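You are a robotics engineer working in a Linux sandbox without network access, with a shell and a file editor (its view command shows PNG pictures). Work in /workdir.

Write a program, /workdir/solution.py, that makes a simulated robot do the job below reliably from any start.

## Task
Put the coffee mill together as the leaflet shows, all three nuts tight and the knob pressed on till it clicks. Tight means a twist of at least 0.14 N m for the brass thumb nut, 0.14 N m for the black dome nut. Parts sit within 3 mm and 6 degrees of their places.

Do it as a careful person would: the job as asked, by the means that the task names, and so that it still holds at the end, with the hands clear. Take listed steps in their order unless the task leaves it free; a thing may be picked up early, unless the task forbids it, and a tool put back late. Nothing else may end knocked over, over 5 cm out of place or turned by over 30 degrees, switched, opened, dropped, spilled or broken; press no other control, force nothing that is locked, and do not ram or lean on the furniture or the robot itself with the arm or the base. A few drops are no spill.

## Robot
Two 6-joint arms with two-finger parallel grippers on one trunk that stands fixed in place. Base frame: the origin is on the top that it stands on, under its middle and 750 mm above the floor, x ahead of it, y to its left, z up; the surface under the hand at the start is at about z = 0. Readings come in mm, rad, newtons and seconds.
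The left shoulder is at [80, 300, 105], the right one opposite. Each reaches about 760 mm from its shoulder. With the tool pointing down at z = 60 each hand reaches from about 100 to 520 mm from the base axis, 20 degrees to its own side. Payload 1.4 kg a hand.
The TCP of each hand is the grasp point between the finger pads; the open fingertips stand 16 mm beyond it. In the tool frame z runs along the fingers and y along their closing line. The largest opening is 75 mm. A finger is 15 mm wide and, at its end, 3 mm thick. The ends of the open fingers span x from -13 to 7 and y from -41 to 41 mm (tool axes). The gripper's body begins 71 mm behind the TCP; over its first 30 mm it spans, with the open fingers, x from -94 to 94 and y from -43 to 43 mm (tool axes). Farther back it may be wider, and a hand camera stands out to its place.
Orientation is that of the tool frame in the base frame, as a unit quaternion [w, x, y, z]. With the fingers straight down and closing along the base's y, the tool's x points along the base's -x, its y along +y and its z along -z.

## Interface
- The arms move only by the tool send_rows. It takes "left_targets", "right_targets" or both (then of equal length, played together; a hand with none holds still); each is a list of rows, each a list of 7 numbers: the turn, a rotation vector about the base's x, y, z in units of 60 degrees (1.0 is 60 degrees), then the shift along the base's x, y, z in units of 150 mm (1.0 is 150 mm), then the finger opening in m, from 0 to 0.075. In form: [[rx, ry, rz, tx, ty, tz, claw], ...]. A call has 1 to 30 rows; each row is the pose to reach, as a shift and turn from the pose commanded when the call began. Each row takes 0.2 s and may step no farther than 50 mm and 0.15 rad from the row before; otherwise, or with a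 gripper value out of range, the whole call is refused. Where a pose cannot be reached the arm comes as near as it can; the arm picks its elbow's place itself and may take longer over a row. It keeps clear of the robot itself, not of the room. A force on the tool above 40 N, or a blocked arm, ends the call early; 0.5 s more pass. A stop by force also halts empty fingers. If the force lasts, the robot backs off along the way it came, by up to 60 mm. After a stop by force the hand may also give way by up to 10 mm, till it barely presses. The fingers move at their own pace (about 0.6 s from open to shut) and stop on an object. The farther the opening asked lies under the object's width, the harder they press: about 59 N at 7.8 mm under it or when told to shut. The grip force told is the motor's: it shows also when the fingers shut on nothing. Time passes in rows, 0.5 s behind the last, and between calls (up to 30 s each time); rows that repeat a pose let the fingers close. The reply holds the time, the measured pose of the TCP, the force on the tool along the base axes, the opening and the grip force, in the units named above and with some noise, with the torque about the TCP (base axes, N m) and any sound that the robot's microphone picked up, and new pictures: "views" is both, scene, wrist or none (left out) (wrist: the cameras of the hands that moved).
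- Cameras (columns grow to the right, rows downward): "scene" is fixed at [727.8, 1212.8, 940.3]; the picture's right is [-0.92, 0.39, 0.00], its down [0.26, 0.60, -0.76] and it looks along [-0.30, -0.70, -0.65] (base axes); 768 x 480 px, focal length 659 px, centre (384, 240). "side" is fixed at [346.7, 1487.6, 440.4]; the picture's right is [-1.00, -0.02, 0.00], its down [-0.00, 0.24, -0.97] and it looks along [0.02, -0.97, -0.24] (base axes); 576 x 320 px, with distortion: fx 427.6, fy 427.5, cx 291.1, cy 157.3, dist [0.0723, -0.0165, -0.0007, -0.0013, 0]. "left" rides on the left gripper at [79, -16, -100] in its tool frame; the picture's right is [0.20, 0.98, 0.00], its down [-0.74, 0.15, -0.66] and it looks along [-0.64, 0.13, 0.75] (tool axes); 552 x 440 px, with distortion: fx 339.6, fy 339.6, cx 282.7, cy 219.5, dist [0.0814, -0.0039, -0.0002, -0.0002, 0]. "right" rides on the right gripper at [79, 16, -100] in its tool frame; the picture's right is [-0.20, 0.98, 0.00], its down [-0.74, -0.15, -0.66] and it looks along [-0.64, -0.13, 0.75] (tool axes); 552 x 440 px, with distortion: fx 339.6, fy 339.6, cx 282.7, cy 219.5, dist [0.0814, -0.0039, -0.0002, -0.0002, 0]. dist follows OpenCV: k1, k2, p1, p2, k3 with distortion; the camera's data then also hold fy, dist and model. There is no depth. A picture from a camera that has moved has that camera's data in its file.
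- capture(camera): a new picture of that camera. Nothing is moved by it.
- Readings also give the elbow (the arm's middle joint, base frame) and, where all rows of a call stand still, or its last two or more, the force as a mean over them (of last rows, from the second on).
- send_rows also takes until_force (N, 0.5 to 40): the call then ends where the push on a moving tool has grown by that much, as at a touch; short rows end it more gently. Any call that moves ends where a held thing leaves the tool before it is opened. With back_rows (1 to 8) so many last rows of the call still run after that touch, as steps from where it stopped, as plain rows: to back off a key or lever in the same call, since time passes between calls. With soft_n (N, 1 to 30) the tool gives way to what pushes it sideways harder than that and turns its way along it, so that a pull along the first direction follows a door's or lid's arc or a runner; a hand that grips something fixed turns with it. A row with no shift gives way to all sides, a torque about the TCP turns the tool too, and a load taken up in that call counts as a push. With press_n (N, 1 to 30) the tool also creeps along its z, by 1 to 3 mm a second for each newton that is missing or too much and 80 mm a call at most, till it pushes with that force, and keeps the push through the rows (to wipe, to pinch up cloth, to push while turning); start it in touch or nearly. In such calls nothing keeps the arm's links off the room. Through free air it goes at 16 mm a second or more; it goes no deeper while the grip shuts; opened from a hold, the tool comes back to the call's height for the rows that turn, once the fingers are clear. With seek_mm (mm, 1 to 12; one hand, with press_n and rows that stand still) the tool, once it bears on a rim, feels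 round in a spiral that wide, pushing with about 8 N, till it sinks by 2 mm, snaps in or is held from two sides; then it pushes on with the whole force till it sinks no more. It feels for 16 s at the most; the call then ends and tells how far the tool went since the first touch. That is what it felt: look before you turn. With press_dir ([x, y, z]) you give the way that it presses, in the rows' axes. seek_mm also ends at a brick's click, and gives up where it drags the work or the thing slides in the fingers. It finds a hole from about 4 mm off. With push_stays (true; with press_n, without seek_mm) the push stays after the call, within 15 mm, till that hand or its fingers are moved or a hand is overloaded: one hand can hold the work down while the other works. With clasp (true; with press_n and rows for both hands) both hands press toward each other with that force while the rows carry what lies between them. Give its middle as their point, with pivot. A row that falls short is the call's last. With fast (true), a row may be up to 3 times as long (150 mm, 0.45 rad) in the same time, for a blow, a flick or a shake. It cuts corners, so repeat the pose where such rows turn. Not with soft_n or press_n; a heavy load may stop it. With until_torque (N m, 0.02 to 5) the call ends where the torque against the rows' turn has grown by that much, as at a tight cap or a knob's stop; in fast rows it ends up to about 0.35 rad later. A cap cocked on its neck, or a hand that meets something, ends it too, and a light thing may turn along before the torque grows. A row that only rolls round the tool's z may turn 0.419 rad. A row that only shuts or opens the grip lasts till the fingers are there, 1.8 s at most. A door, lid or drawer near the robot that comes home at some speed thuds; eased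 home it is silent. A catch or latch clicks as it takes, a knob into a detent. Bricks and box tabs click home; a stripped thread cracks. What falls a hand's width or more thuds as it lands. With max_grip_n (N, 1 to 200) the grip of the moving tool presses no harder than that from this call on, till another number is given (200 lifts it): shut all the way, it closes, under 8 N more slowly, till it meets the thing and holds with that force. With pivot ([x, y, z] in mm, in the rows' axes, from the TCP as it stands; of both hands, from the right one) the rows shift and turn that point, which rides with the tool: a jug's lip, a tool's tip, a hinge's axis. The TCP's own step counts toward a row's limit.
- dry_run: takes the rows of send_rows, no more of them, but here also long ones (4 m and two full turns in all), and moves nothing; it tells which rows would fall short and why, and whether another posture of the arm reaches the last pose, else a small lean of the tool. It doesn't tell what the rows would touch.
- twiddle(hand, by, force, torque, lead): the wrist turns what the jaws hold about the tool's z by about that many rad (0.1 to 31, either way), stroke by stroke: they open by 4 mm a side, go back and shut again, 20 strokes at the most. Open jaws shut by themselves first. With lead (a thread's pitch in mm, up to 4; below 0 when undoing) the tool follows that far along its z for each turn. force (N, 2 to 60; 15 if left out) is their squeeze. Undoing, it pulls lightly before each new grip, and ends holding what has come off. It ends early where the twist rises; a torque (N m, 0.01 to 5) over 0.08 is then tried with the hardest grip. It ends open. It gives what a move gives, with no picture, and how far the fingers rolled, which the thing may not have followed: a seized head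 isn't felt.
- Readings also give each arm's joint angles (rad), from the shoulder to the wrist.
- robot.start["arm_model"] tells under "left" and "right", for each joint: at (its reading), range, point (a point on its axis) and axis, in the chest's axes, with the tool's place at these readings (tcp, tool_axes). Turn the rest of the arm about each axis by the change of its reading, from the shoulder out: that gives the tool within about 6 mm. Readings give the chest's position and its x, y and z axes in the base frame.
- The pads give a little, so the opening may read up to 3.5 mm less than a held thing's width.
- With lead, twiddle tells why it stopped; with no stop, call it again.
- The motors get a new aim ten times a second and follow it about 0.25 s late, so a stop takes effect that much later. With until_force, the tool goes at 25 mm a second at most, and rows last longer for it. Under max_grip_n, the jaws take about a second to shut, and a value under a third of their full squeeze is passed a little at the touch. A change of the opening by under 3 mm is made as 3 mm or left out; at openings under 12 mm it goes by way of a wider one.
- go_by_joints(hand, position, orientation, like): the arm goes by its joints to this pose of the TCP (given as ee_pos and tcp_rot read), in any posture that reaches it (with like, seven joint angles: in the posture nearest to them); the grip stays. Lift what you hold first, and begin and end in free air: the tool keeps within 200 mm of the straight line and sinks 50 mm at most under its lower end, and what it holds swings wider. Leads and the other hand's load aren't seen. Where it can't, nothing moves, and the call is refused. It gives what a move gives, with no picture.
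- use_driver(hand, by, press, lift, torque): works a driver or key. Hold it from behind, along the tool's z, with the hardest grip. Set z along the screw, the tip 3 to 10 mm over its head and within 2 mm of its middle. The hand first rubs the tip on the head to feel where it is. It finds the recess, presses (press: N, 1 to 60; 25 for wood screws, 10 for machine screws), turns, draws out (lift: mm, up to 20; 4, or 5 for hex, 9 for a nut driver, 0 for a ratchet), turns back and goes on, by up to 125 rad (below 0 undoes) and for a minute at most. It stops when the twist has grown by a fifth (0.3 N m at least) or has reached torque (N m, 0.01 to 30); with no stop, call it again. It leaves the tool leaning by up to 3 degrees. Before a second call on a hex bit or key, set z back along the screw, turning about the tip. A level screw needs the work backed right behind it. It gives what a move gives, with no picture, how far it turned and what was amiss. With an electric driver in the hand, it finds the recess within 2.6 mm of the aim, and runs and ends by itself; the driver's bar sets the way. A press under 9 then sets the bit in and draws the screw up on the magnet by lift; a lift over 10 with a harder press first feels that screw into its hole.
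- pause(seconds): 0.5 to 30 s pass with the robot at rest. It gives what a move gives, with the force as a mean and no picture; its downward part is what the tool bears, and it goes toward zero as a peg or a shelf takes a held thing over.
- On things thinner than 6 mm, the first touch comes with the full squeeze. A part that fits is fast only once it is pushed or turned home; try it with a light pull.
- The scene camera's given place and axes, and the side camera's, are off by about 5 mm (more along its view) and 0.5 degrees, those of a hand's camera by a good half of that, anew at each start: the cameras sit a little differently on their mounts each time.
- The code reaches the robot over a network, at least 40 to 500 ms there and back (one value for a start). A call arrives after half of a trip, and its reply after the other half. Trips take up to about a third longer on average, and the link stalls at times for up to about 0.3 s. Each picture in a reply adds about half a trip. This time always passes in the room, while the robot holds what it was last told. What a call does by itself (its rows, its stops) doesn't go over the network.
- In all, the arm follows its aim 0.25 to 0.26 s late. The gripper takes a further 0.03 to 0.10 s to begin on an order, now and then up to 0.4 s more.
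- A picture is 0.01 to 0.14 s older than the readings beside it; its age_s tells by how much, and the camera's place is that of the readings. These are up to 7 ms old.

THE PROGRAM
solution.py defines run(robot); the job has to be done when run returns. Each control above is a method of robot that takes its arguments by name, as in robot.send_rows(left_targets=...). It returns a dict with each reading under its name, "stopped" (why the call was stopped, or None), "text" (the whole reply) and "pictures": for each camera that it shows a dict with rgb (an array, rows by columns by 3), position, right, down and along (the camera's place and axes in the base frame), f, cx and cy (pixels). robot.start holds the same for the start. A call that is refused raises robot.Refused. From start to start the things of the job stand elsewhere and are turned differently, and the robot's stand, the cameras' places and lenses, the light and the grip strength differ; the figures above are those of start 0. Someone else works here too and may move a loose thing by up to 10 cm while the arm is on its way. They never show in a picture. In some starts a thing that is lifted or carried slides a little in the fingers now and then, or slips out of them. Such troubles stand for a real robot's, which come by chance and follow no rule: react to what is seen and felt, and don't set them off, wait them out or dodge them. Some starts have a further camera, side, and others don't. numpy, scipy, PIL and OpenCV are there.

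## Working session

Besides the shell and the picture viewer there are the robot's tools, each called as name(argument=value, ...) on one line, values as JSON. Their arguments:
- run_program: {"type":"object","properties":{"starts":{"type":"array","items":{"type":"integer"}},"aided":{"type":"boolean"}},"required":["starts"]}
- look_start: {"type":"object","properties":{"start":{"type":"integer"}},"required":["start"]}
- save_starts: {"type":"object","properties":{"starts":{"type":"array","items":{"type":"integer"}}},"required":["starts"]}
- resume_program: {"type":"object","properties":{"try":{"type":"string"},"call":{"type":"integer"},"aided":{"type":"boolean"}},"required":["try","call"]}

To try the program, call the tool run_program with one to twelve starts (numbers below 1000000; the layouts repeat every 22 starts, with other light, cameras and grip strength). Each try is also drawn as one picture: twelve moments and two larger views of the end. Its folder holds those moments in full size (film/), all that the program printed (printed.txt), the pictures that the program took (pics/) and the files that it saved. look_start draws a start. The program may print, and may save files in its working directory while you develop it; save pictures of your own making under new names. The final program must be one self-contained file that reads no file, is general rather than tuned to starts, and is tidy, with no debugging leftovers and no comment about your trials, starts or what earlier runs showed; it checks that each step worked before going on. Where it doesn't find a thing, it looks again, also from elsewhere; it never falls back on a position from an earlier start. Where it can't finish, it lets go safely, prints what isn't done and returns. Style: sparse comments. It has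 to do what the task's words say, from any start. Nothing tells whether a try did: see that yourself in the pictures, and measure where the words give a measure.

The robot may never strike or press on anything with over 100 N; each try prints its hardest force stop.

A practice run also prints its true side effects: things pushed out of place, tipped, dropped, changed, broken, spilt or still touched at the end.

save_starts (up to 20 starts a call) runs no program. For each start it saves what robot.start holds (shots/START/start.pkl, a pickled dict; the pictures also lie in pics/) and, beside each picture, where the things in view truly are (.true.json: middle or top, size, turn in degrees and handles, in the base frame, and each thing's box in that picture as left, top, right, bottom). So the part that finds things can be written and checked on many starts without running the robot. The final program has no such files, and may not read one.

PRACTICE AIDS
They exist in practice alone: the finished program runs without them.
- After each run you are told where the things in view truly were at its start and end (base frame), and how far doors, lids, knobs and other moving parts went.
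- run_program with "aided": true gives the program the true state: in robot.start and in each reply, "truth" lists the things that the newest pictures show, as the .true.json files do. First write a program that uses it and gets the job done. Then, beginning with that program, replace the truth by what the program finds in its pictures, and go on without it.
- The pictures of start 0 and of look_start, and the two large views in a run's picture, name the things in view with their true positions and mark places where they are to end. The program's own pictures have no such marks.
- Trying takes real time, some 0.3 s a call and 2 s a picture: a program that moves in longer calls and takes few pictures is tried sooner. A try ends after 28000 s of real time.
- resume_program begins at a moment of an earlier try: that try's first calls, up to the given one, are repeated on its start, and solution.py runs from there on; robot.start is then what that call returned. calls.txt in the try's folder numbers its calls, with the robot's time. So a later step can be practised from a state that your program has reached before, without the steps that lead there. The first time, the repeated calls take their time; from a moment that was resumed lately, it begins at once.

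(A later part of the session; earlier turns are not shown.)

View /workdir/view/a.png

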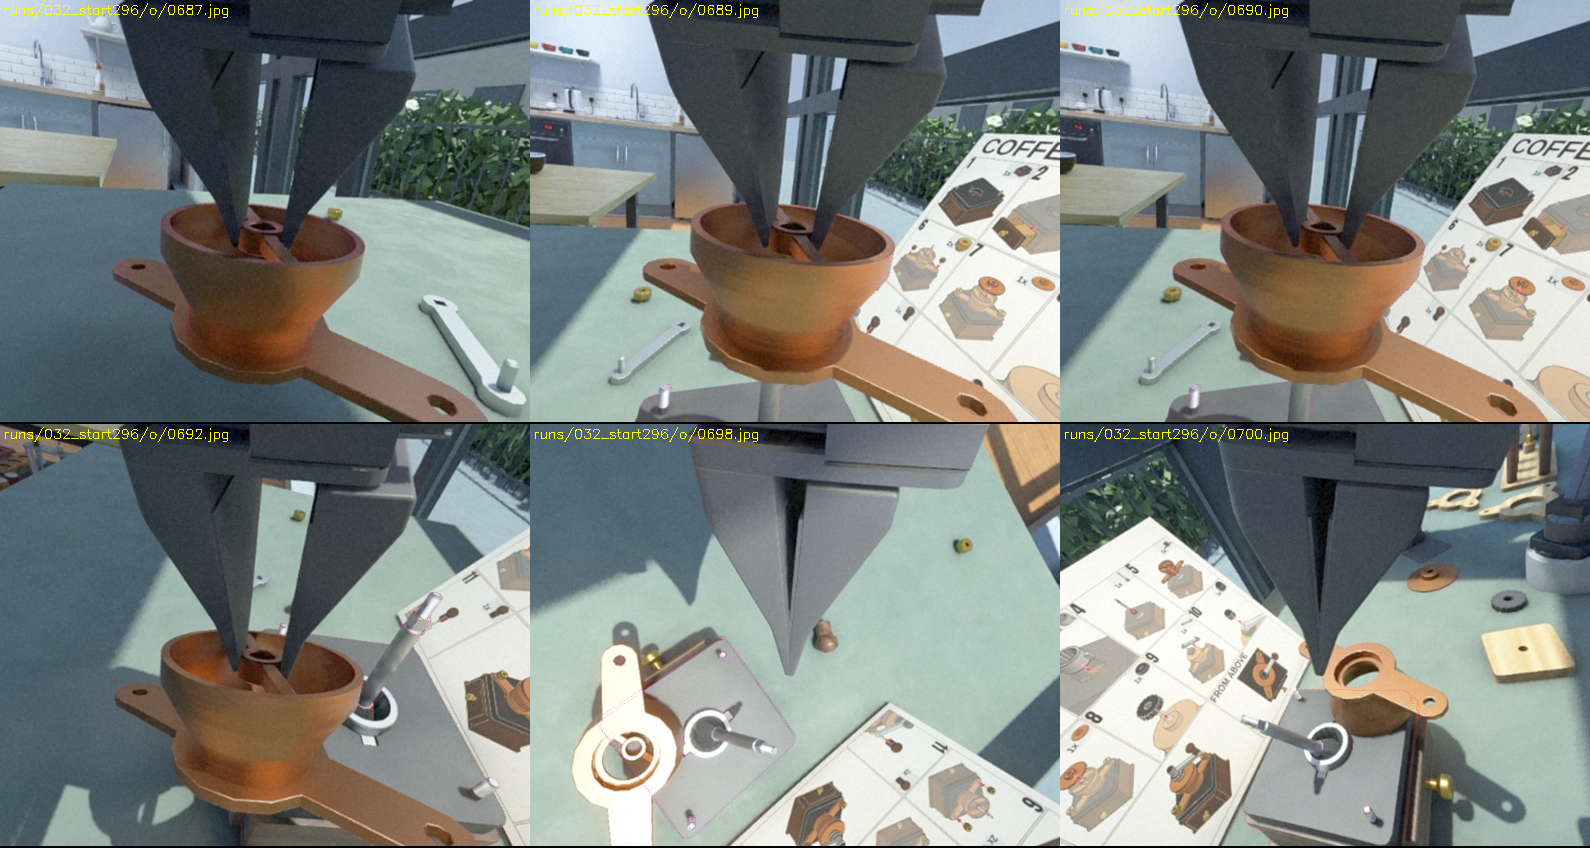

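```bash
cd /workdir; wc -l src/*; ls dev | head -100
```

```text
[ctx7] Programs run in this sandbox (4 GB): keep RSS < 250 MB or 12 starts at once die. /tmp/mon.txt = memory monitor (dev/mon.sh).
   145 src/10_geom.py
   178 src/20_solids.py
    82 src/25_parts.py
   220 src/30_vision.py
    82 src/40_belief.py
   280 src/50_arm.py
   405 src/60_world.py
   185 src/70_search.py
   492 src/75_planning.py
   222 src/78_finder.py
   224 src/80_handling.py
   403 src/90_job.py
  2918 total
F0.py
H.py
O.py
S.py
V.py
X.py
__pycache__
build.py
cal_11.pkl
cal_7.pkl
d1.py
d2.py
d3.py
d4.py
d5.py
e1.py
e2.py
e3.py
e4.py
e5.py
e6.py
ed.py
f1.py
f2.py
f3.py
g1.py
g10.py
g11.py
g12.py
g13.py
g2.py
g3.py
g4.py
g5.py
g6.py
g6.sh
g7.py
g8.py
g9.py
k1.py
k2.py
k3.py
k4.py
kin0.py
l2.py
layouts.py
lg.sh
lib0.py
lst.py
m1.py
m10.py
m2.pkl
m2.py
m3.pkl
m3.py
m4.py
m4_crank.pkl
m4_dome.pkl
m4_drawer.pkl
m4_hopper.pkl
m4_knob.pkl
m4_nut.pkl
m4_ring.pkl
m4_spindle.pkl
m4_wheel.pkl
m5.py
m6.py
m7.py
m8.py
m9.py
mem1.py
mem2.py
mon.sh
mont.py
p1.py
p2.py
p3.py
p4.py
pv.py
s1.py
s2.py
t1.py
t2.py
t_ik.py
tb.sh
v1.py
v2.py
v3.py
x1.py
x10.py
x11.py
x12.py
x13.py
x2.py
x3.py
x4.py
x5.py
x6.py
x7.py
x8.py
```

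```bash
cd /workdir; cat src/10_geom.py src/20_solids.py src/25_parts.py
```

```text
"""Assemble the coffee mill: find the parts by their outlines, then fit them in the leaflet's order."""
import functools
import itertools
import math

import cv2
import numpy as np
from scipy import ndimage
from scipy.optimize import least_squares
from scipy.spatial import ConvexHull
from scipy.spatial.distance import cdist
from scipy.spatial.transform import Rotation

# ---------------------------------------------------------------- geometry (mm, rad)

PI = math.pi
DEG = PI / 180
UP = np.array([0.0, 0.0, 1.0])


def vec(*v):
    return np.array(v, float)


def norm(v):
    return math.sqrt(np.dot(v, v))


def unit(v):
    return v / (np.linalg.norm(v, axis=-1, keepdims=True) + 1e-12)


def wrap(a, period=2 * PI):
    return (a + period / 2) % period - period / 2


def skew(v):
    return np.array([[0, -v[2], v[1]], [v[2], 0, -v[0]], [-v[1], v[0], 0.0]])


def rot(w):
    a = norm(w)
    if a < 1e-9:
        return np.eye(3) + skew(w)
    k = skew(np.asarray(w) / a)
    return np.eye(3) + math.sin(a) * k + (1 - math.cos(a)) * k @ k


def rotvec(R):
    v = vec(R[2, 1] - R[1, 2], R[0, 2] - R[2, 0], R[1, 0] - R[0, 1]) / 2
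    s, c = norm(v), (R[0, 0] + R[1, 1] + R[2, 2] - 1) / 2
    if c < -0.99:
        return Rotation.from_matrix(R[:3, :3]).as_rotvec()
    return v if s < 1e-9 else v * (math.atan2(s, c) / s)


def rx(a):
    c, s = math.cos(a), math.sin(a)
    return np.array([[1, 0, 0], [0, c, -s], [0, s, c]])


def ry(a):
    c, s = math.cos(a), math.sin(a)
    return np.array([[c, 0, s], [0, 1, 0], [-s, 0, c]])


def rz(a):
    c, s = math.cos(a), math.sin(a)
    return np.array([[c, -s, 0], [s, c, 0], [0, 0, 1]])


def pose(p=(0, 0, 0), R=None):
    T = np.eye(4)
    T[:3, 3] = p
    if R is not None:
        T[:3, :3] = R
    return T


def flat(x, y, yaw=0.0, z=0.0):
    return pose((x, y, z), rz(yaw))


def inv(T):
    return pose(-T[:3, :3].T @ T[:3, 3], T[:3, :3].T)


def apply(T, P):
    return np.asarray(P, float) @ T[:3, :3].T + T[:3, 3]


def shifted(T, d):
    return pose(T[:3, 3] + d, T[:3, :3])


def lifted(T, height):
    T = np.array(T)
    T[..., 2, 3] += height
    return T


def turned(T, w, about):
    R = rot(w)
    return pose(about + R @ (T[:3, 3] - about), R @ T[:3, :3])


def step(T, d):
    """T moved by the twist d = (shift, turn), given in its own axes."""
    return T @ pose(d[:3], rot(d[3:]))


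def twist(A, B):
    """The twist that takes pose A to pose B."""
    R = A[:3, :3].T
    return np.concatenate([R @ (B[:3, 3] - A[:3, 3]), rotvec(R @ B[:3, :3])])


def adjoint(T):
    A = np.zeros((6, 6))
    A[:3, :3] = A[3:, 3:] = T[:3, :3]
    A[:3, 3:] = skew(T[:3, 3]) @ T[:3, :3]
    return A


def yaw_of(T):
    return math.atan2(T[1, 0] - T[0, 1], T[0, 0] + T[1, 1])


def bearing(v):
    return math.atan2(v[1], v[0])


def tilt_of(T):
    return math.acos(min(1.0, max(-1.0, T[2, 2])))


def spread(mm, deg):
    return np.diag(np.concatenate([np.broadcast_to(mm, 3), np.broadcast_to(deg, 3) * DEG]) ** 2)


def about(point, cov):
    A = adjoint(pose(point))
    return A @ cov @ A.T


# ---------------------------------------------------------------- solids

def polygon_distance(poly, Q):
    d2, inside = np.full(len(Q), np.inf), np.zeros(len(Q), bool)
    for a, b in zip(poly, np.roll(poly, -1, 0)):
        e, w = b - a, Q - a
        t = np.clip(w @ e / (e @ e + 1e-12), 0, 1)
        d2 = np.minimum(d2, (w[:, 0] - t * e[0]) ** 2 + (w[:, 1] - t * e[1]) ** 2)
        if e[1]:
            inside ^= ((a[1] > Q[:, 1]) != (b[1] > Q[:, 1])) & (w[:, 0] < w[:, 1] * e[0] / e[1])
    return np.sqrt(d2) * np.where(inside, -1, 1)


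def circle(r, n=24, x=0.0, y=0.0, phase=0.0):
    a = phase + np.arange(n) * 2 * PI / n
    return np.stack([x + r * np.cos(a), y + r * np.sin(a)], 1)


def rounded(hx, hy, r, n=4):
    return np.array([(sx * (hx - r) + r * math.cos(a), sy * (hy - r) + r * math.sin(a))
                     for k, (sx, sy) in enumerate([(1, 1), (-1, 1), (-1, -1), (1, -1)])
                     for a in np.linspace(k * PI / 2, (k + 1) * PI / 2, n + 1)])


class Piece:
    """A stack of rings: a prism or a turned form, added to a solid or cut from it."""

    def __init__(self, rings, distance, cut, frame):
        self.rings, self.local_distance, self.cut = rings, distance, cut
        self.frame = np.eye(4) if frame is None else frame

    def distance(self, P):
        return self.local_distance(apply(inv(self.frame), P))

    def edges(self):
        """Rows of: start, end and the normals of the two faces that meet there."""
        A = self.rings
        B = np.roll(A, -1, 1)
        N = unit(np.cross(B[:-1] - A[1:], B[1:] - A[:-1]))
        cap = np.broadcast_to(UP, (1,) + N.shape[1:])
        around = np.stack([A, B, np.concatenate([-cap, N]), np.concatenate([N, cap])], 2)
        along = np.stack([A[:-1], A[1:], np.roll(N, 1, 1), N], 2)
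        E = np.concatenate([around.reshape(-1, 4, 3), along.reshape(-1, 4, 3)]) @ self.frame[:3, :3].T
        E[:, :2] += self.frame[:3, 3]
        return E


def prism(poly, z0, z1, cut=False, frame=None):
    poly = np.asarray(poly, float)

    def distance(P):
        a, b = polygon_distance(poly, P[:, :2]), np.maximum(z0 - P[:, 2], P[:, 2] - z1)
        return np.minimum(np.maximum(a, b), 0) + np.hypot(np.maximum(a, 0), np.maximum(b, 0))
    return Piece(np.array([np.c_[poly, np.full(len(poly), z)] for z in (z0, z1)]), distance, cut, frame)


def box(x0, x1, y0, y1, z0, z1, cut=False, frame=None):
    return prism([(x0, y0), (x1, y0), (x1, y1), (x0, y1)], z0, z1, cut, frame)


def lathe(profile, cut=False, frame=None, n=40):
    profile = np.asarray(profile, float)
    section = np.vstack([profile, profile[::-1] * [-1, 1]])
    rings = np.array([np.c_[circle(r, n), np.full(n, z)] for r, z in profile])
    return Piece(rings, lambda P: polygon_distance(section, np.c_[np.hypot(P[:, 0], P[:, 1]), P[:, 2]]), cut, frame)


def loft(sections, cut=False, frame=None):
    """Rectangles (x0, x1, y0, y1, z), joined in the order of their z."""
    rings = np.array([[(x0, y0, z), (x1, y0, z), (x1, y1, z), (x0, y1, z)] for x0, x1, y0, y1, z in sections], float)
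    x0, x1, y0, y1, z = np.array(sections, float).T
    front, side = (np.vstack([np.c_[b, z], np.c_[a, z][::-1]]) for a, b in ((x0, x1), (y0, y1)))
    return Piece(rings, lambda P: np.maximum(polygon_distance(front, P[:, ::2]), polygon_distance(side, P[:, 1:])),
                 cut, frame)


def rod(r, z0, z1, cut=False, frame=None, n=24):
    return lathe([(r, z0), (r, z1)], cut, frame, n)


class Solid:
    """Pieces combined in order, with points along its edges and a table of distances to it."""

    def __init__(self, pieces, spacing=1.2, cell=1.0, turns=1, crisp=1.0, tilts=(0,), roll=0, rough=0.0):
        self.pieces, self.cell, self.turns, self.crisp, self.rough = pieces, cell, turns, crisp, rough
        self.stances = [ry(tilt * DEG) @ rz(roll * DEG * (0 < tilt < 180)) for tilt in tilts]
        corners = np.vstack([apply(p.frame, p.rings.reshape(-1, 3)) for p in pieces if not p.cut])
        self.lo, self.hi = corners.min(0), corners.max(0)
        self.middle = (self.lo + self.hi) / 2
        self.radius = np.linalg.norm(corners - self.middle, axis=1).max()
        self.hull = corners[ConvexHull(corners).vertices]
        E = np.vstack([p.edges() for p in pieces])
        length = np.linalg.norm(E[:, 1] - E[:, 0], axis=1)
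        count = np.ceil(length / spacing).astype(int)
        row = np.repeat(np.arange(len(E)), count)
        t = np.concatenate([(np.arange(n) + 0.5) / n for n in count if n])
        P = E[row, 0] + (E[row, 1] - E[row, 0]) * t[:, None]
        T, N1, N2 = unit(E[row, 1] - E[row, 0]), E[row, 2], E[row, 3]
        a, b = self.facing(P, T, N1), self.facing(P, T, N2)
        keep, N1, N2 = a * b != 0, N1 * a[:, None], N2 * b[:, None]
        self.source = row[keep], t[keep]
        self.P, self.T, self.N1, self.N2 = P[keep], T[keep], N1[keep], N2[keep]
        self.length = (length / np.maximum(count, 1))[row[keep]]
        self.sharp = np.sum(self.N1 * self.N2, 1) < math.cos(38 * DEG)
        self.shell, self.table = np.vstack([self.hull, self.P[::10]]), None

    def attitudes(self, stance):
        """All the ways it can lie in a stance, 10 degrees apart."""
        span = 360 if abs(stance[2, 2]) < 0.99 else 360 // (self.turns or 36)
        return [rz(yaw * DEG) @ stance for yaw in range(0, span, 10)]

    def level(self, T):
        """The way of lying on the table that comes nearest to a pose."""
        stance = max(self.stances, key=lambda R: R[2, 2] * T[2, 2] + norm(R[2, :2]) * norm(T[2, :2]))
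        return rz(bearing(T[:3, 2]) if abs(stance[2, 2]) < 0.99 else bearing(T[:3, 1]) - PI / 2) @ stance

    def resting(self, x, y, R):
        """The pose in which it lies on the table with its middle over (x, y)."""
        return pose((*(vec(x, y) - R[:2] @ self.middle), -(self.hull @ R[2]).min()), R)

    def sliding(self, T, mm, deg):
        """The covariance for having slid, turned or rolled on the table."""
        A, rolls = adjoint(inv(T) @ pose(apply(T, self.middle))), self.turns == 2 and abs(T[2, 2]) < 0.5
        return A @ spread((mm, mm, 0.1), (0.1, 0.1, deg)) @ A.T + spread(0, (0, 0, 1.5 * deg * rolls))

    def keep_edges(self, keep):
        self.P, self.T, self.N1, self.N2, self.length, self.sharp = (
            a[keep] for a in (self.P, self.T, self.N1, self.N2, self.length, self.sharp))

    def exact(self, P):
        d = np.full(len(P), np.inf)
        for p in self.pieces:
            d = np.maximum(d, -p.distance(P)) if p.cut else np.minimum(d, p.distance(P))
        return d

    def facing(self, P, T, N):
        """+1 or -1 where a face with normal N or -N ends at the edge point, else 0."""
        S = np.cross(T, N)
        return np.sign(sum(k * (self.exact(P + 0.6 * s * S - 0.2 * k * N) < 0) for s in (1, -1) for k in (1, -1)))

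    def distance(self, P):
        if self.table is None:
            self.origin = self.lo - 6
            axes = [np.arange(a, b + 6 + self.cell, self.cell) for a, b in zip(self.origin, self.hi)]
            slabs = (np.stack(np.meshgrid(xs, *axes[1:], indexing="ij"), -1) for xs in np.array_split(axes[0], 12))
            self.table = np.vstack([self.exact(s.reshape(-1, 3)).reshape(s.shape[:3]) for s in slabs], dtype=np.float32)
        at = (P - self.origin) / self.cell
        near = np.clip(at, 0, np.array(self.table.shape) - 1)
        d = ndimage.map_coordinates(self.table, near.T, order=1)
        return np.where(d > 0, np.hypot(d, np.linalg.norm(at - near, axis=1) * self.cell), d)

    def hides(self, P, eye, grow=-0.3):
        """Which of the points P are hidden from the eye by this solid (all in its own axes)."""
        way = eye - P
        far = np.linalg.norm(way, axis=1)
        way = way / far[:, None]
        with np.errstate(divide="ignore", invalid="ignore"):
            a, b = (self.lo - 1 - max(grow, 0) - P) / way, (self.hi + 1 + max(grow, 0) - P) / way
        s = np.maximum(np.minimum(a, b).max(1), 0.0)
        end = np.minimum(np.maximum(a, b).min(1), far)
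        hidden, live = np.zeros(len(P), bool), np.flatnonzero(s < end)
        while len(live):
            d = self.distance(P[live] + way[live] * s[live, None]) - grow
            hidden[live[d < 0]] = True
            s[live] += np.maximum(d, self.cell * 0.8)
            live = live[(d >= 0) & (s[live] < end[live])]
        return hidden

    def outline(self, eye):
        """Indices of the edge points that show from the eye, and whether each bounds a face."""
        way = unit(eye - self.P)
        a, b = np.sum(way * self.N1, 1), np.sum(way * self.N2, 1)
        rim = (a > 0) != (b > 0)
        k = np.flatnonzero(rim | (self.sharp & (a > 0) & (b > 0)))
        k = k[~self.hides(self.P[k], eye)]
        return k, rim[k]


# ---------------------------------------------------------------- the kit, each part upright with its foot at z = 0

STUD = 51.3
STUD_TOP = 93.0
PLATE = 76.0
POCKET = 62.0
FRONT = -65.0
SILL = 9.5
EAR = 4.5
CRANK = 85.0
SPINDLE_TOP = 105.0
FORWARD = pose(R=rx(PI / 2))
DIAGONAL = flat(0, 0, PI / 4)
BOARD = pose((0, -95, 0), rx(60 * DEG))


def kit():
    studs = [flat(s * STUD, s * STUD) for s in (1, -1)]
    body = [prism(rounded(65.1, 65.1, 8.1), POCKET, PLATE), box(-65, 65, FRONT, 65, SILL, 54.2),
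            prism(rounded(68.1, 68.1, 4.7, 2), 54.2, POCKET), box(-69.9, 69.9, FRONT, 69.9, 0, SILL),
            box(-46.2, 46.2, FRONT, 46, SILL, 54.2, True), prism(circle(21.9, 16), POCKET, PLATE, True),
            box(-27.6, 27.6, -4.85, 4.85, POCKET, PLATE, True), rod(4.5, 54.2, POCKET, True),
            box(7.5, 16.8, -9.1, 9.1, 54.2, POCKET, True), box(-16.8, -7.5, -9.1, 9.1, 54.2, POCKET, True)]
    body += [rod(2.7, PLATE, STUD_TOP, frame=at) for at in studs]
    drawer = [box(-44.45, 44.45, 0, 107.35, 0, 35.6), box(-39.6, 39.6, 0, 102.45, 4.2, 35.6, True),
              box(-51.75, 51.75, -7.9, 0, 0, 41.5),
              lathe([(4, 7.9), (4, 19.1), (8.8, 21.1), (8.8, 26.3), (5.5, 28.6)], frame=pose((0, 0, 21.3)) @ FORWARD)]
    ring = [rod(20.85, 0, 21.7, n=40), box(-26.5, 26.5, -4.1, 4.1, 0, 11.5), lathe([(13.4, 0), (16.3, 21.7)], True)]
    spindle = [rod(4, -8, 0), lathe([(12.1, 0), (12.4, 5.9), (6.5, 20.4)]), rod(4.92, 20.4, 84),
               box(-3.35, 3.35, -3.35, 3.35, 84, 92.4), rod(2.75, 92.4, SPINDLE_TOP)]
    block = [prism(rounded(35, 35, 6, 3), 0, 14)]
    ear = [(30, -14.2)] + [(72.55 + 12.1 * math.sin(a), -12.1 * math.cos(a)) for a in np.linspace(0, PI, 7)] + [(30, 14.2)]
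    hopper = [rod(33.7, 0, EAR, n=20), prism(np.vstack([ear, np.negative(ear)]), 0, EAR, frame=DIAGONAL),
              lathe([(27, EAR), (27, 12.2), (40.1, 35.9), (40.1, 45.8)]), rod(22, 0, 10.3, True),
              lathe([(17.1, 10.3), (37, 35.9), (37, 45.8)], True), box(-37.8, 37.8, -2.1, 2.1, 37.7, 45.8),
              rod(9.4, 36.5, 45.8), rod(5.7, 36.5, 45.8, True)]
    hopper += [rod(3.9, 0, EAR, True, at) for at in studs]
    nut = [rod(6.8, 0, 5), rod(10.6, 5, 14.7), rod(3.7, 0, 14.7, True)]
    lid = [lathe([(41.1, 0), (41.1, 2.7), (14.95, 5.4), (14.95, 13.6)]), rod(5.2, 0, 13.6, True)]
    wheel = [rod(19.45, 0, 9.6, n=40), rod(5.6, 0, 9.6, True)]
    crank = [rod(11.75, 0, 7.4, n=14), rod(8.9, 0, 7.4, frame=flat(CRANK, 0), n=14), box(0, CRANK, -7, 7, 0, 7.4),
             rod(2.95, 7.4, 23.2, frame=flat(CRANK, 0)), box(-4, 4, -4, 4, 0, 7.4, True)]
    dome = [lathe([(10.75, 0), (10.75, 12.3), (9, 16.4), (5.1, 19.2), (0.5, 20)])]
    knob = [lathe([(9.9, 0), (9.9, 18.4), (14.4, 26.7), (13.9, 31.5), (12.6, 34.4), (6.9, 38.4), (0.5, 40)]),
            rod(3.5, 0, 16, True)]
    wedge = prism([(-95, 0), (56.5, 262.5), (96.5, 0)], -212, 212, frame=pose(R=np.eye(3)[[2, 0, 1]]))
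    easel = Solid([wedge], 6, 6, rough=8)
    easel.keep_edges(np.minimum(easel.N1[:, 1], easel.N2[:, 1]) < -0.5)
    sweep = Solid([rod(CRANK + 9, -13, 24), rod(CRANK - 6, 7.5, 30, True)], 20, 2)
    return {"body": Solid(body, 2, 1.5), "drawer": Solid(drawer, 2, 1.5), "sweep": sweep,
            "ring": Solid(ring, turns=2, tilts=(0, 90, 180), roll=90),
            "spindle": Solid(spindle, 1, 0.8, turns=4, crisp=0.8, tilts=(95.3,)),
            "block": Solid(block, 2, 1.5, turns=4), "hopper": Solid(hopper, 1.6, 1.2, turns=2, tilts=(0, 79), roll=45),
            "nut": Solid(nut, 1, 0.8, turns=0, crisp=0.8, tilts=(0, 52.8, 90, 180)), "lid": Solid(lid, turns=0),
            "wheel": Solid(wheel, turns=0, crisp=0.7), "crank": Solid(crank, crisp=0.9), "easel": easel,
            "dome": Solid(dome, 1, 0.8, turns=0, tilts=(0, 90)), "knob": Solid(knob, turns=0, tilts=(80.4, 0))}


# ---------------------------------------------------------------- the gripper, in tool axes

TIP = 15.0
PAD = vec(-1.5, 0, 11)
OPEN = 75.0
FINGER = [(-75, 5.6, 3.95, 23, -64), (-63.5, 5.7, 3.05, 22.9, -48.7), (-30.8, 5.8, 0.95, 7.25, -11.2),
          (-5.4, 5.9, -0.5, 2.6, 14.7)]
SLIDE = (-94, 6, -48, 48, -95, -62)


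def finger(side, width=0.0):
    sections = [(x0, x1, *sorted((side * y0, side * y1)), z) for x0, x1, y0, y1, z in FINGER]
    return loft(sections, frame=pose((0, side * width / 2, 0)))


def finger_skin():
    x0, x1, y0, y1, z = np.array(FINGER).T
    points = []
    for level in (14.7, 12, 8, 4, 0, -5, -11, -18, -26, -35, -45, -55):
        a, b, c, d = (np.interp(level, z, v) for v in (x0, x1, y0, y1))
        points += [(x, y, level) for x in np.linspace(a, b, 4 if level > 5 else 6) for y in (c, d)]
    return np.array(points)
```

```bash
cd /workdir; cat src/30_vision.py src/40_belief.py
```

```text
# ---------------------------------------------------------------- pictures

FAINT = 0.018
TINT_SPREAD = vec(0.025, 0.13, 0.25)


class Picture:
    def __init__(self, data):
        self.rgb = np.ascontiguousarray(data["rgb"])
        self.size = self.rgb.shape[1::-1]
        self.focal = vec(data["f"], data.get("fy", data["f"]))
        self.centre = vec(data["cx"], data["cy"])
        self.dist = np.array(data.get("dist", np.zeros(5)), float)
        u, _, v = np.linalg.svd(np.array([data["right"], data["down"], data["along"]], float).T)
        self.given = pose(data["position"], u @ v)

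    @property
    @functools.lru_cache(1)
    def tone(self):
        return cv2.GaussianBlur(np.log(self.rgb.astype(np.float32) + 24), (0, 0), 0.6)

    @property
    @functools.lru_cache(1)
    def tints(self):
        """How green, warm and bright each pixel is."""
        r, g, b = np.moveaxis(self.tone, 2, 0)
        return np.dstack([g - (r + b) / 2, r - b, (r + g + b) / 3]) / TINT_SPREAD.astype(np.float32)

    def project(self, P):
        x = P[..., :2] / np.maximum(P[..., 2:], 1.0)
        r2 = np.minimum(np.sum(x * x, -1, keepdims=True), 2.0)
        return x * (1 + r2 * (self.dist[0] + r2 * self.dist[1])) * self.focal + self.centre

    def rays(self, uv):
        x = y = (np.asarray(uv, float) - self.centre) / self.focal
        for _ in range(4):
            r2 = np.sum(x * x, -1, keepdims=True)
            x = y / (1 + r2 * (self.dist[0] + r2 * self.dist[1]))
        return unit(np.concatenate([x, np.ones_like(x[..., :1])], -1))

    def within(self, uv, margin=3):
        return np.all((uv > margin) & (uv < np.array(self.size) - 1 - margin), -1)

    def sample(self, image, uv):
        grid = uv.reshape(len(uv), -1, 2).astype(np.float32)
        out = cv2.remap(image, grid, None, cv2.INTER_LINEAR, borderMode=cv2.BORDER_REPLICATE)
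        return out.reshape(uv.shape[:-1] + image.shape[2:])

    @functools.lru_cache(1)
    def edges(self):
        """For each of 12 directions, how clearly each pixel is on an edge of that direction (0 to 127)."""
        gx, gy = (cv2.Sobel(self.tone, -1, i, 1 - i, scale=1 / 8) for i in (1, 0))
        xx, yy, xy = (cv2.GaussianBlur((a * b).mean(2), (0, 0), 0.6) for a, b in ((gx, gx), (gy, gy), (gx, gy)))
        power, angle = np.hypot(xx - yy, 2 * xy), 0.5 * np.arctan2(2 * xy, xx - yy)
        crest = np.minimum(power / (cv2.dilate(power, np.ones((3, 3))) + 1e-9), 1)
        strength = 127 * power / (power + FAINT ** 2) * crest
        return [np.rint(strength * np.exp(-(wrap(angle - k * PI / 12, PI) / 0.27) ** 2)).astype(np.uint8)
                for k in range(12)]

    @functools.lru_cache(5)
    def edge_maps(self, slack):
        """For each direction, how much nearer a pixel is to an edge of that direction than to others."""
        disc = cv2.getStructuringElement(cv2.MORPH_ELLIPSE, (2 * slack + 1,) * 2)
        near = np.array([cv2.GaussianBlur(cv2.dilate(m, disc), (0, 0), 0.4 + 0.5 * slack) for m in self.edges()])
        return near.view(np.int8) - np.rint(0.8 * near.mean(0)).astype(np.int8)


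class Outline:
    """The visible edge points of a solid that lies at pose T in a picture's camera axes."""

    def __init__(self, pic, solid, T, screens=(), most=500):
        k, rim = solid.outline(inv(T)[:3, 3])
        self.pic, self.P, self.T = pic, solid.P[k], solid.T[k]
        uv, _, scale = self.place(T)
        weight = solid.length[k] * scale * np.where(rim, 1.0, 0.6)
        self.whole = weight.sum()
        C = apply(T, self.P)
        keep = np.flatnonzero(pic.within(uv) & (C[:, 2] > 20) & (scale > 0.15 * pic.focal[0] / C[:, 2]))
        for other, at, grow in screens:
            back = inv(at)
            keep = keep[~other.hides(apply(back, C[keep]), back[:3, 3], grow)]
        skip = max(1, -(-len(keep) // most))
        keep = keep[::skip]
        self.index, self.P, self.T, self.weight = k[keep], self.P[keep], self.T[keep], weight[keep] * skip
        self.shown = self.weight.sum()

    def place(self, T):
        C = apply(T, self.P)
        uv = self.pic.project(C)
        along = (self.pic.project(C + 0.1 * self.T @ T[:3, :3].T) - uv) * 10
        return uv, unit(along)[:, ::-1] * [1, -1], np.linalg.norm(along, axis=1)

    def slide(self, T, reach, slack):
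        """How well the outline meets edges for every shift of up to `reach` pixels."""
        uv, normal, _ = self.place(T)
        maps = self.pic.edge_maps(slack)
        bins = np.round(np.arctan2(normal[:, 1], normal[:, 0]) * 12 / PI).astype(int) % 12
        n, (w, h) = 2 * reach + 1, self.pic.size
        score = np.zeros((n, n), np.float32)
        for (u, v), b, weight in zip(np.round(uv).astype(int) - reach, bins, self.weight):
            u0, v0, u1, v1 = max(u, 0), max(v, 0), min(u + n, w), min(v + n, h)
            if u1 > u0 and v1 > v0:
                score[v0 - v:v1 - v, u0 - u:u1 - u] += maps[b, v0:v1, u0:u1] * np.float32(weight)
        return score / max(127 * self.shown, 1e-6)

    def edges_near(self, uv, normal, reach):
        """Offsets and strengths of the edges that cross each point's normal."""
        s = np.arange(-reach - 1, reach + 1.01, 0.5)
        side = normal[:, ::-1] * [1, -1]
        lines = [self.pic.sample(self.pic.tone, (uv + side * t)[:, None] + normal[:, None] * s[:, None])
                 for t in (-1.5, 0, 1.5)]
        line = sum(lines) / 3
        g = np.sqrt(np.mean((line[:, 2:] - line[:, :-2]) ** 2, 2))
        askew = np.sqrt(np.mean((lines[2] - lines[0]) ** 2, 2))[:, 2:-2] / 3
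        a, b, c = g[:, :-2], g[:, 1:-1], g[:, 2:]
        peak = (b >= a) & (b > c)
        offset = s[2:-2] + 0.25 * (a - c) / np.minimum(a - 2 * b + c, -1e-9) * peak
        return offset, peak * b ** 2 / (b ** 2 + FAINT ** 2) * np.exp(-(askew / (0.45 * b + 0.004)) ** 2)

    def equations(self, T, width):
        """Jacobian, offsets and weights of the points against their best edges."""
        uv, normal, _ = self.place(T)
        offset, strength = self.edges_near(uv, normal, math.ceil(2.5 * width))
        liking = strength * np.exp(-0.5 * (offset / width) ** 2)
        best = liking.argmax(1)[:, None]
        offset, liking = (np.take_along_axis(a, best, 1)[:, 0] for a in (offset, liking))
        C = apply(T, self.P)
        g = np.stack([np.sum((self.pic.project(C + 0.05 * a) - uv) * normal, 1) * 20 for a in T[:3, :3].T], 1)
        return np.hstack([g, np.cross(self.P, g)]), offset, liking


class Fit:
    """A solid's pose in camera axes, refined on the edges from a start pose under a prior."""

    def __init__(self, pic, solid, start, prior, cov, screens=(), widths=(4, 2.5, 1.5, 1.0)):
        self.solid, self.focal = solid, pic.focal[0]
        self.T, self.score, self.shown, self.part, self.info = start, 0.0, 0.0, 0.0, np.zeros((6, 6))
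        self.surprise = 0.0
        stiff = np.linalg.inv(cov)
        for n, width in enumerate(widths):
            if n % 2 == 0:
                self.outline = line = Outline(pic, solid, self.T, screens)
                if len(line.P) < 6:
                    return
            for _ in range(3):
                J, offset, liking = line.equations(self.T, width)
                w = line.weight * liking / (liking + 0.15) / (12 * (0.4 * width) ** 2)
                self.info, pull = J.T @ (J * w[:, None]), J.T @ (w * offset)
                d = np.linalg.solve(self.info + stiff, pull + stiff @ twist(self.T, prior))
                self.T, self.pull = step(self.T, d), pull - self.info @ d
        self.score = float(line.weight @ liking / line.shown)
        self.shown, self.part = line.shown, min(1.0, line.shown / line.whole)
        d = twist(prior, self.T)
        self.surprise = float(d @ stiff @ d)

    def blunted(self):
        """The fit's information and pull, allowing for the flaws of model and lens."""
        centre, shape = self.outline.P.mean(0), np.cov(self.outline.P.T)
        middle = apply(self.T, centre)
        far, ray, rough = norm(middle), self.T[:3, :3].T @ unit(middle), self.solid.rough
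        sizes, axes = np.linalg.eigh(np.trace(shape) * np.eye(3) - shape)
        sizes = 2 * np.sqrt(np.abs(sizes)) + 1
        flaws = 0.002 + (0.15 + 0.2 * far / self.focal) / sizes * np.sqrt(sizes[1] / sizes) + rough / 4 * DEG
        cov = spread(0.08 + 0.25 * far / self.focal + rough, 0)
        cov[:3, :3] += np.outer(ray, ray) * (far * flaws[1]) ** 2
        cov[3:, 3:] = axes * flaws ** 2 @ axes.T
        cov = about(centre, cov)
        cov[5, 5] += 1e3 * (self.solid.turns == 0)
        soften = np.linalg.inv(np.eye(6) + self.info @ cov)
        info = soften @ self.info
        return (info + info.T) / 2, soften @ self.pull


def peaks(score, count, apart=3):
    top = score >= cv2.dilate(score, np.ones((2 * apart + 1,) * 2))
    v, u = np.nonzero(top)
    order = np.argsort(-score[v, u])[:count]
    return [(score[v[i], u[i]], vec(u[i], v[i]) - len(score) // 2) for i in order]


def locate(pic, solid, T, cov, screens, rng):
    """The best fit of a solid that is expected at T, with this covariance; None where it is out of sight."""
    middle = apply(T, solid.middle)
    if middle[2] < 20:
        return None
    screens = [(other, at, grow) for other, at, grow in screens if overlaps(solid, T, other, at)]
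    line = Outline(pic, solid, T, screens, 200)
    if len(line.P) < 8 or line.shown < 0.12 * line.whole:
        return None
    P = line.P[::max(1, len(line.P) // 20)]
    uv = pic.project(apply(T, P))
    J = np.stack([(pic.project(apply(step(T, 1e-3 * a), P)) - uv) * 1e3 for a in np.eye(6)], 2)
    H = J.mean(0)
    S = H @ cov @ H.T + np.eye(2)
    gain = cov @ H.T @ np.linalg.inv(S)
    rest = cov - gain @ H @ cov
    blur = math.sqrt(np.einsum("nij,jk,nik->", J, rest, J) / len(P))
    reach = min(70, math.ceil(3 * math.sqrt(np.linalg.eigvalsh(S)[1])))
    values, axes = np.linalg.eigh(rest)
    starts = []
    for k in range(min(24, 1 + int(max(blur - 2, 0) ** 2))):
        d = axes @ (np.sqrt(np.maximum(values, 0)) * rng.normal(size=6)) * (k > 0)
        line = Outline(pic, solid, step(T, d), screens, 150) if k else line
        for score, shift in peaks(line.slide(step(T, d), reach, 1 if blur < 1.5 else 2), 3):
            starts.append((score - 0.006 * shift @ np.linalg.solve(S, shift), step(T, d + gain @ shift)))
    starts.sort(key=lambda s: -s[0])
    starts = [T] + [start for score, start in starts[:4] if score > 0.7 * starts[0][0]]
    widths = (4, 2.5, 1.5, 1.0) if blur > 1.5 else (2.5, 1.5, 1.2, 1.0)
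    fits = [f for f in (Fit(pic, solid, start, T, cov, screens, widths) for start in starts) if f.shown]
    return max(fits, key=lambda f: f.score - 0.004 * f.surprise, default=None)


def overlaps(solid, T, other, at):
    a, b = apply(T, solid.middle), apply(at, other.middle)
    if norm(b) - other.radius > norm(a) + solid.radius:
        return False
    span = sum(math.asin(min(1, r / norm(c))) if r < norm(c) else PI for r, c in ((solid.radius, a), (other.radius, b)))
    return math.acos(min(1, max(-1, unit(a) @ unit(b)))) < span


# ---------------------------------------------------------------- what is believed, and how surely

NODES = 44


def surprise(cov, miss, info, pull):
    """How unlikely a measurement is that misses a pose of this covariance by a twist."""
    g = pull + info @ miss
    return float(g @ np.linalg.pinv(info + info @ cov @ info, 1e-12, True) @ g)


class Uncertain:
    """A pose together with how it depends on the errors of all nodes."""

    def __init__(self, T, J=None):
        self.T, self.J = T, np.zeros((6, 6 * NODES)) if J is None else J

    def __matmul__(self, other):
        if isinstance(other, Uncertain):
            return Uncertain(self.T @ other.T, adjoint(inv(other.T)) @ self.J + other.J)
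        return Uncertain(self.T @ other, adjoint(inv(other)) @ self.J)

    def inverse(self):
        return Uncertain(inv(self.T), -adjoint(self.T) @ self.J)


class Node:
    def __init__(self, index):
        self.at, self.T, self.total = slice(6 * index, 6 * index + 6), np.eye(4), np.zeros(6)

    def value(self):
        U = Uncertain(self.T)
        U.J[:, self.at] = np.eye(6)
        return U


class Belief:
    """A Kalman filter over poses: the links of both arms, the cameras and all things."""

    def __init__(self):
        self.nodes, self.cov = [], np.zeros((6 * NODES, 6 * NODES))

    def add(self, cov, T=None):
        node = Node(len(self.nodes))
        self.nodes.append(node)
        self.reset(node, node.T if T is None else T, cov)
        return node

    def reset(self, node, T, cov):
        self.assign(node, Uncertain(T))
        self.loosen(node, cov)

    def assign(self, node, U):
        rows = U.J @ self.cov
        node.T, self.cov[node.at], self.cov[:, node.at] = U.T, rows, rows.T
        self.cov[node.at, node.at] = rows @ U.J.T

    def loosen(self, node, cov):
        self.cov[node.at, node.at] += cov

    def fade(self, node, keep, cov):
        U = node.value()
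        self.assign(node, Uncertain(step(np.eye(4), keep * twist(np.eye(4), node.T)), keep * U.J))
        self.loosen(node, (1 - keep ** 2) * cov)

    def spread(self, U):
        return U.J @ self.cov @ U.J.T

    def update(self, U, T, info, pull=0.0):
        """Take in that U was measured as T, with this information matrix."""
        across = self.cov @ U.J.T
        gain = across @ np.linalg.inv(np.eye(6) + info @ U.J @ across)
        change = gain @ (pull + info @ twist(U.T, T))
        self.cov -= gain @ info @ across.T
        self.cov = (self.cov + self.cov.T) / 2
        for node in self.nodes:
            node.T, node.total = step(node.T, change[node.at]), node.total + change[node.at]

    def tell(self, U, T, mm, deg):
        self.update(U, T, np.diag(1 / np.diag(spread(mm, deg))))
```

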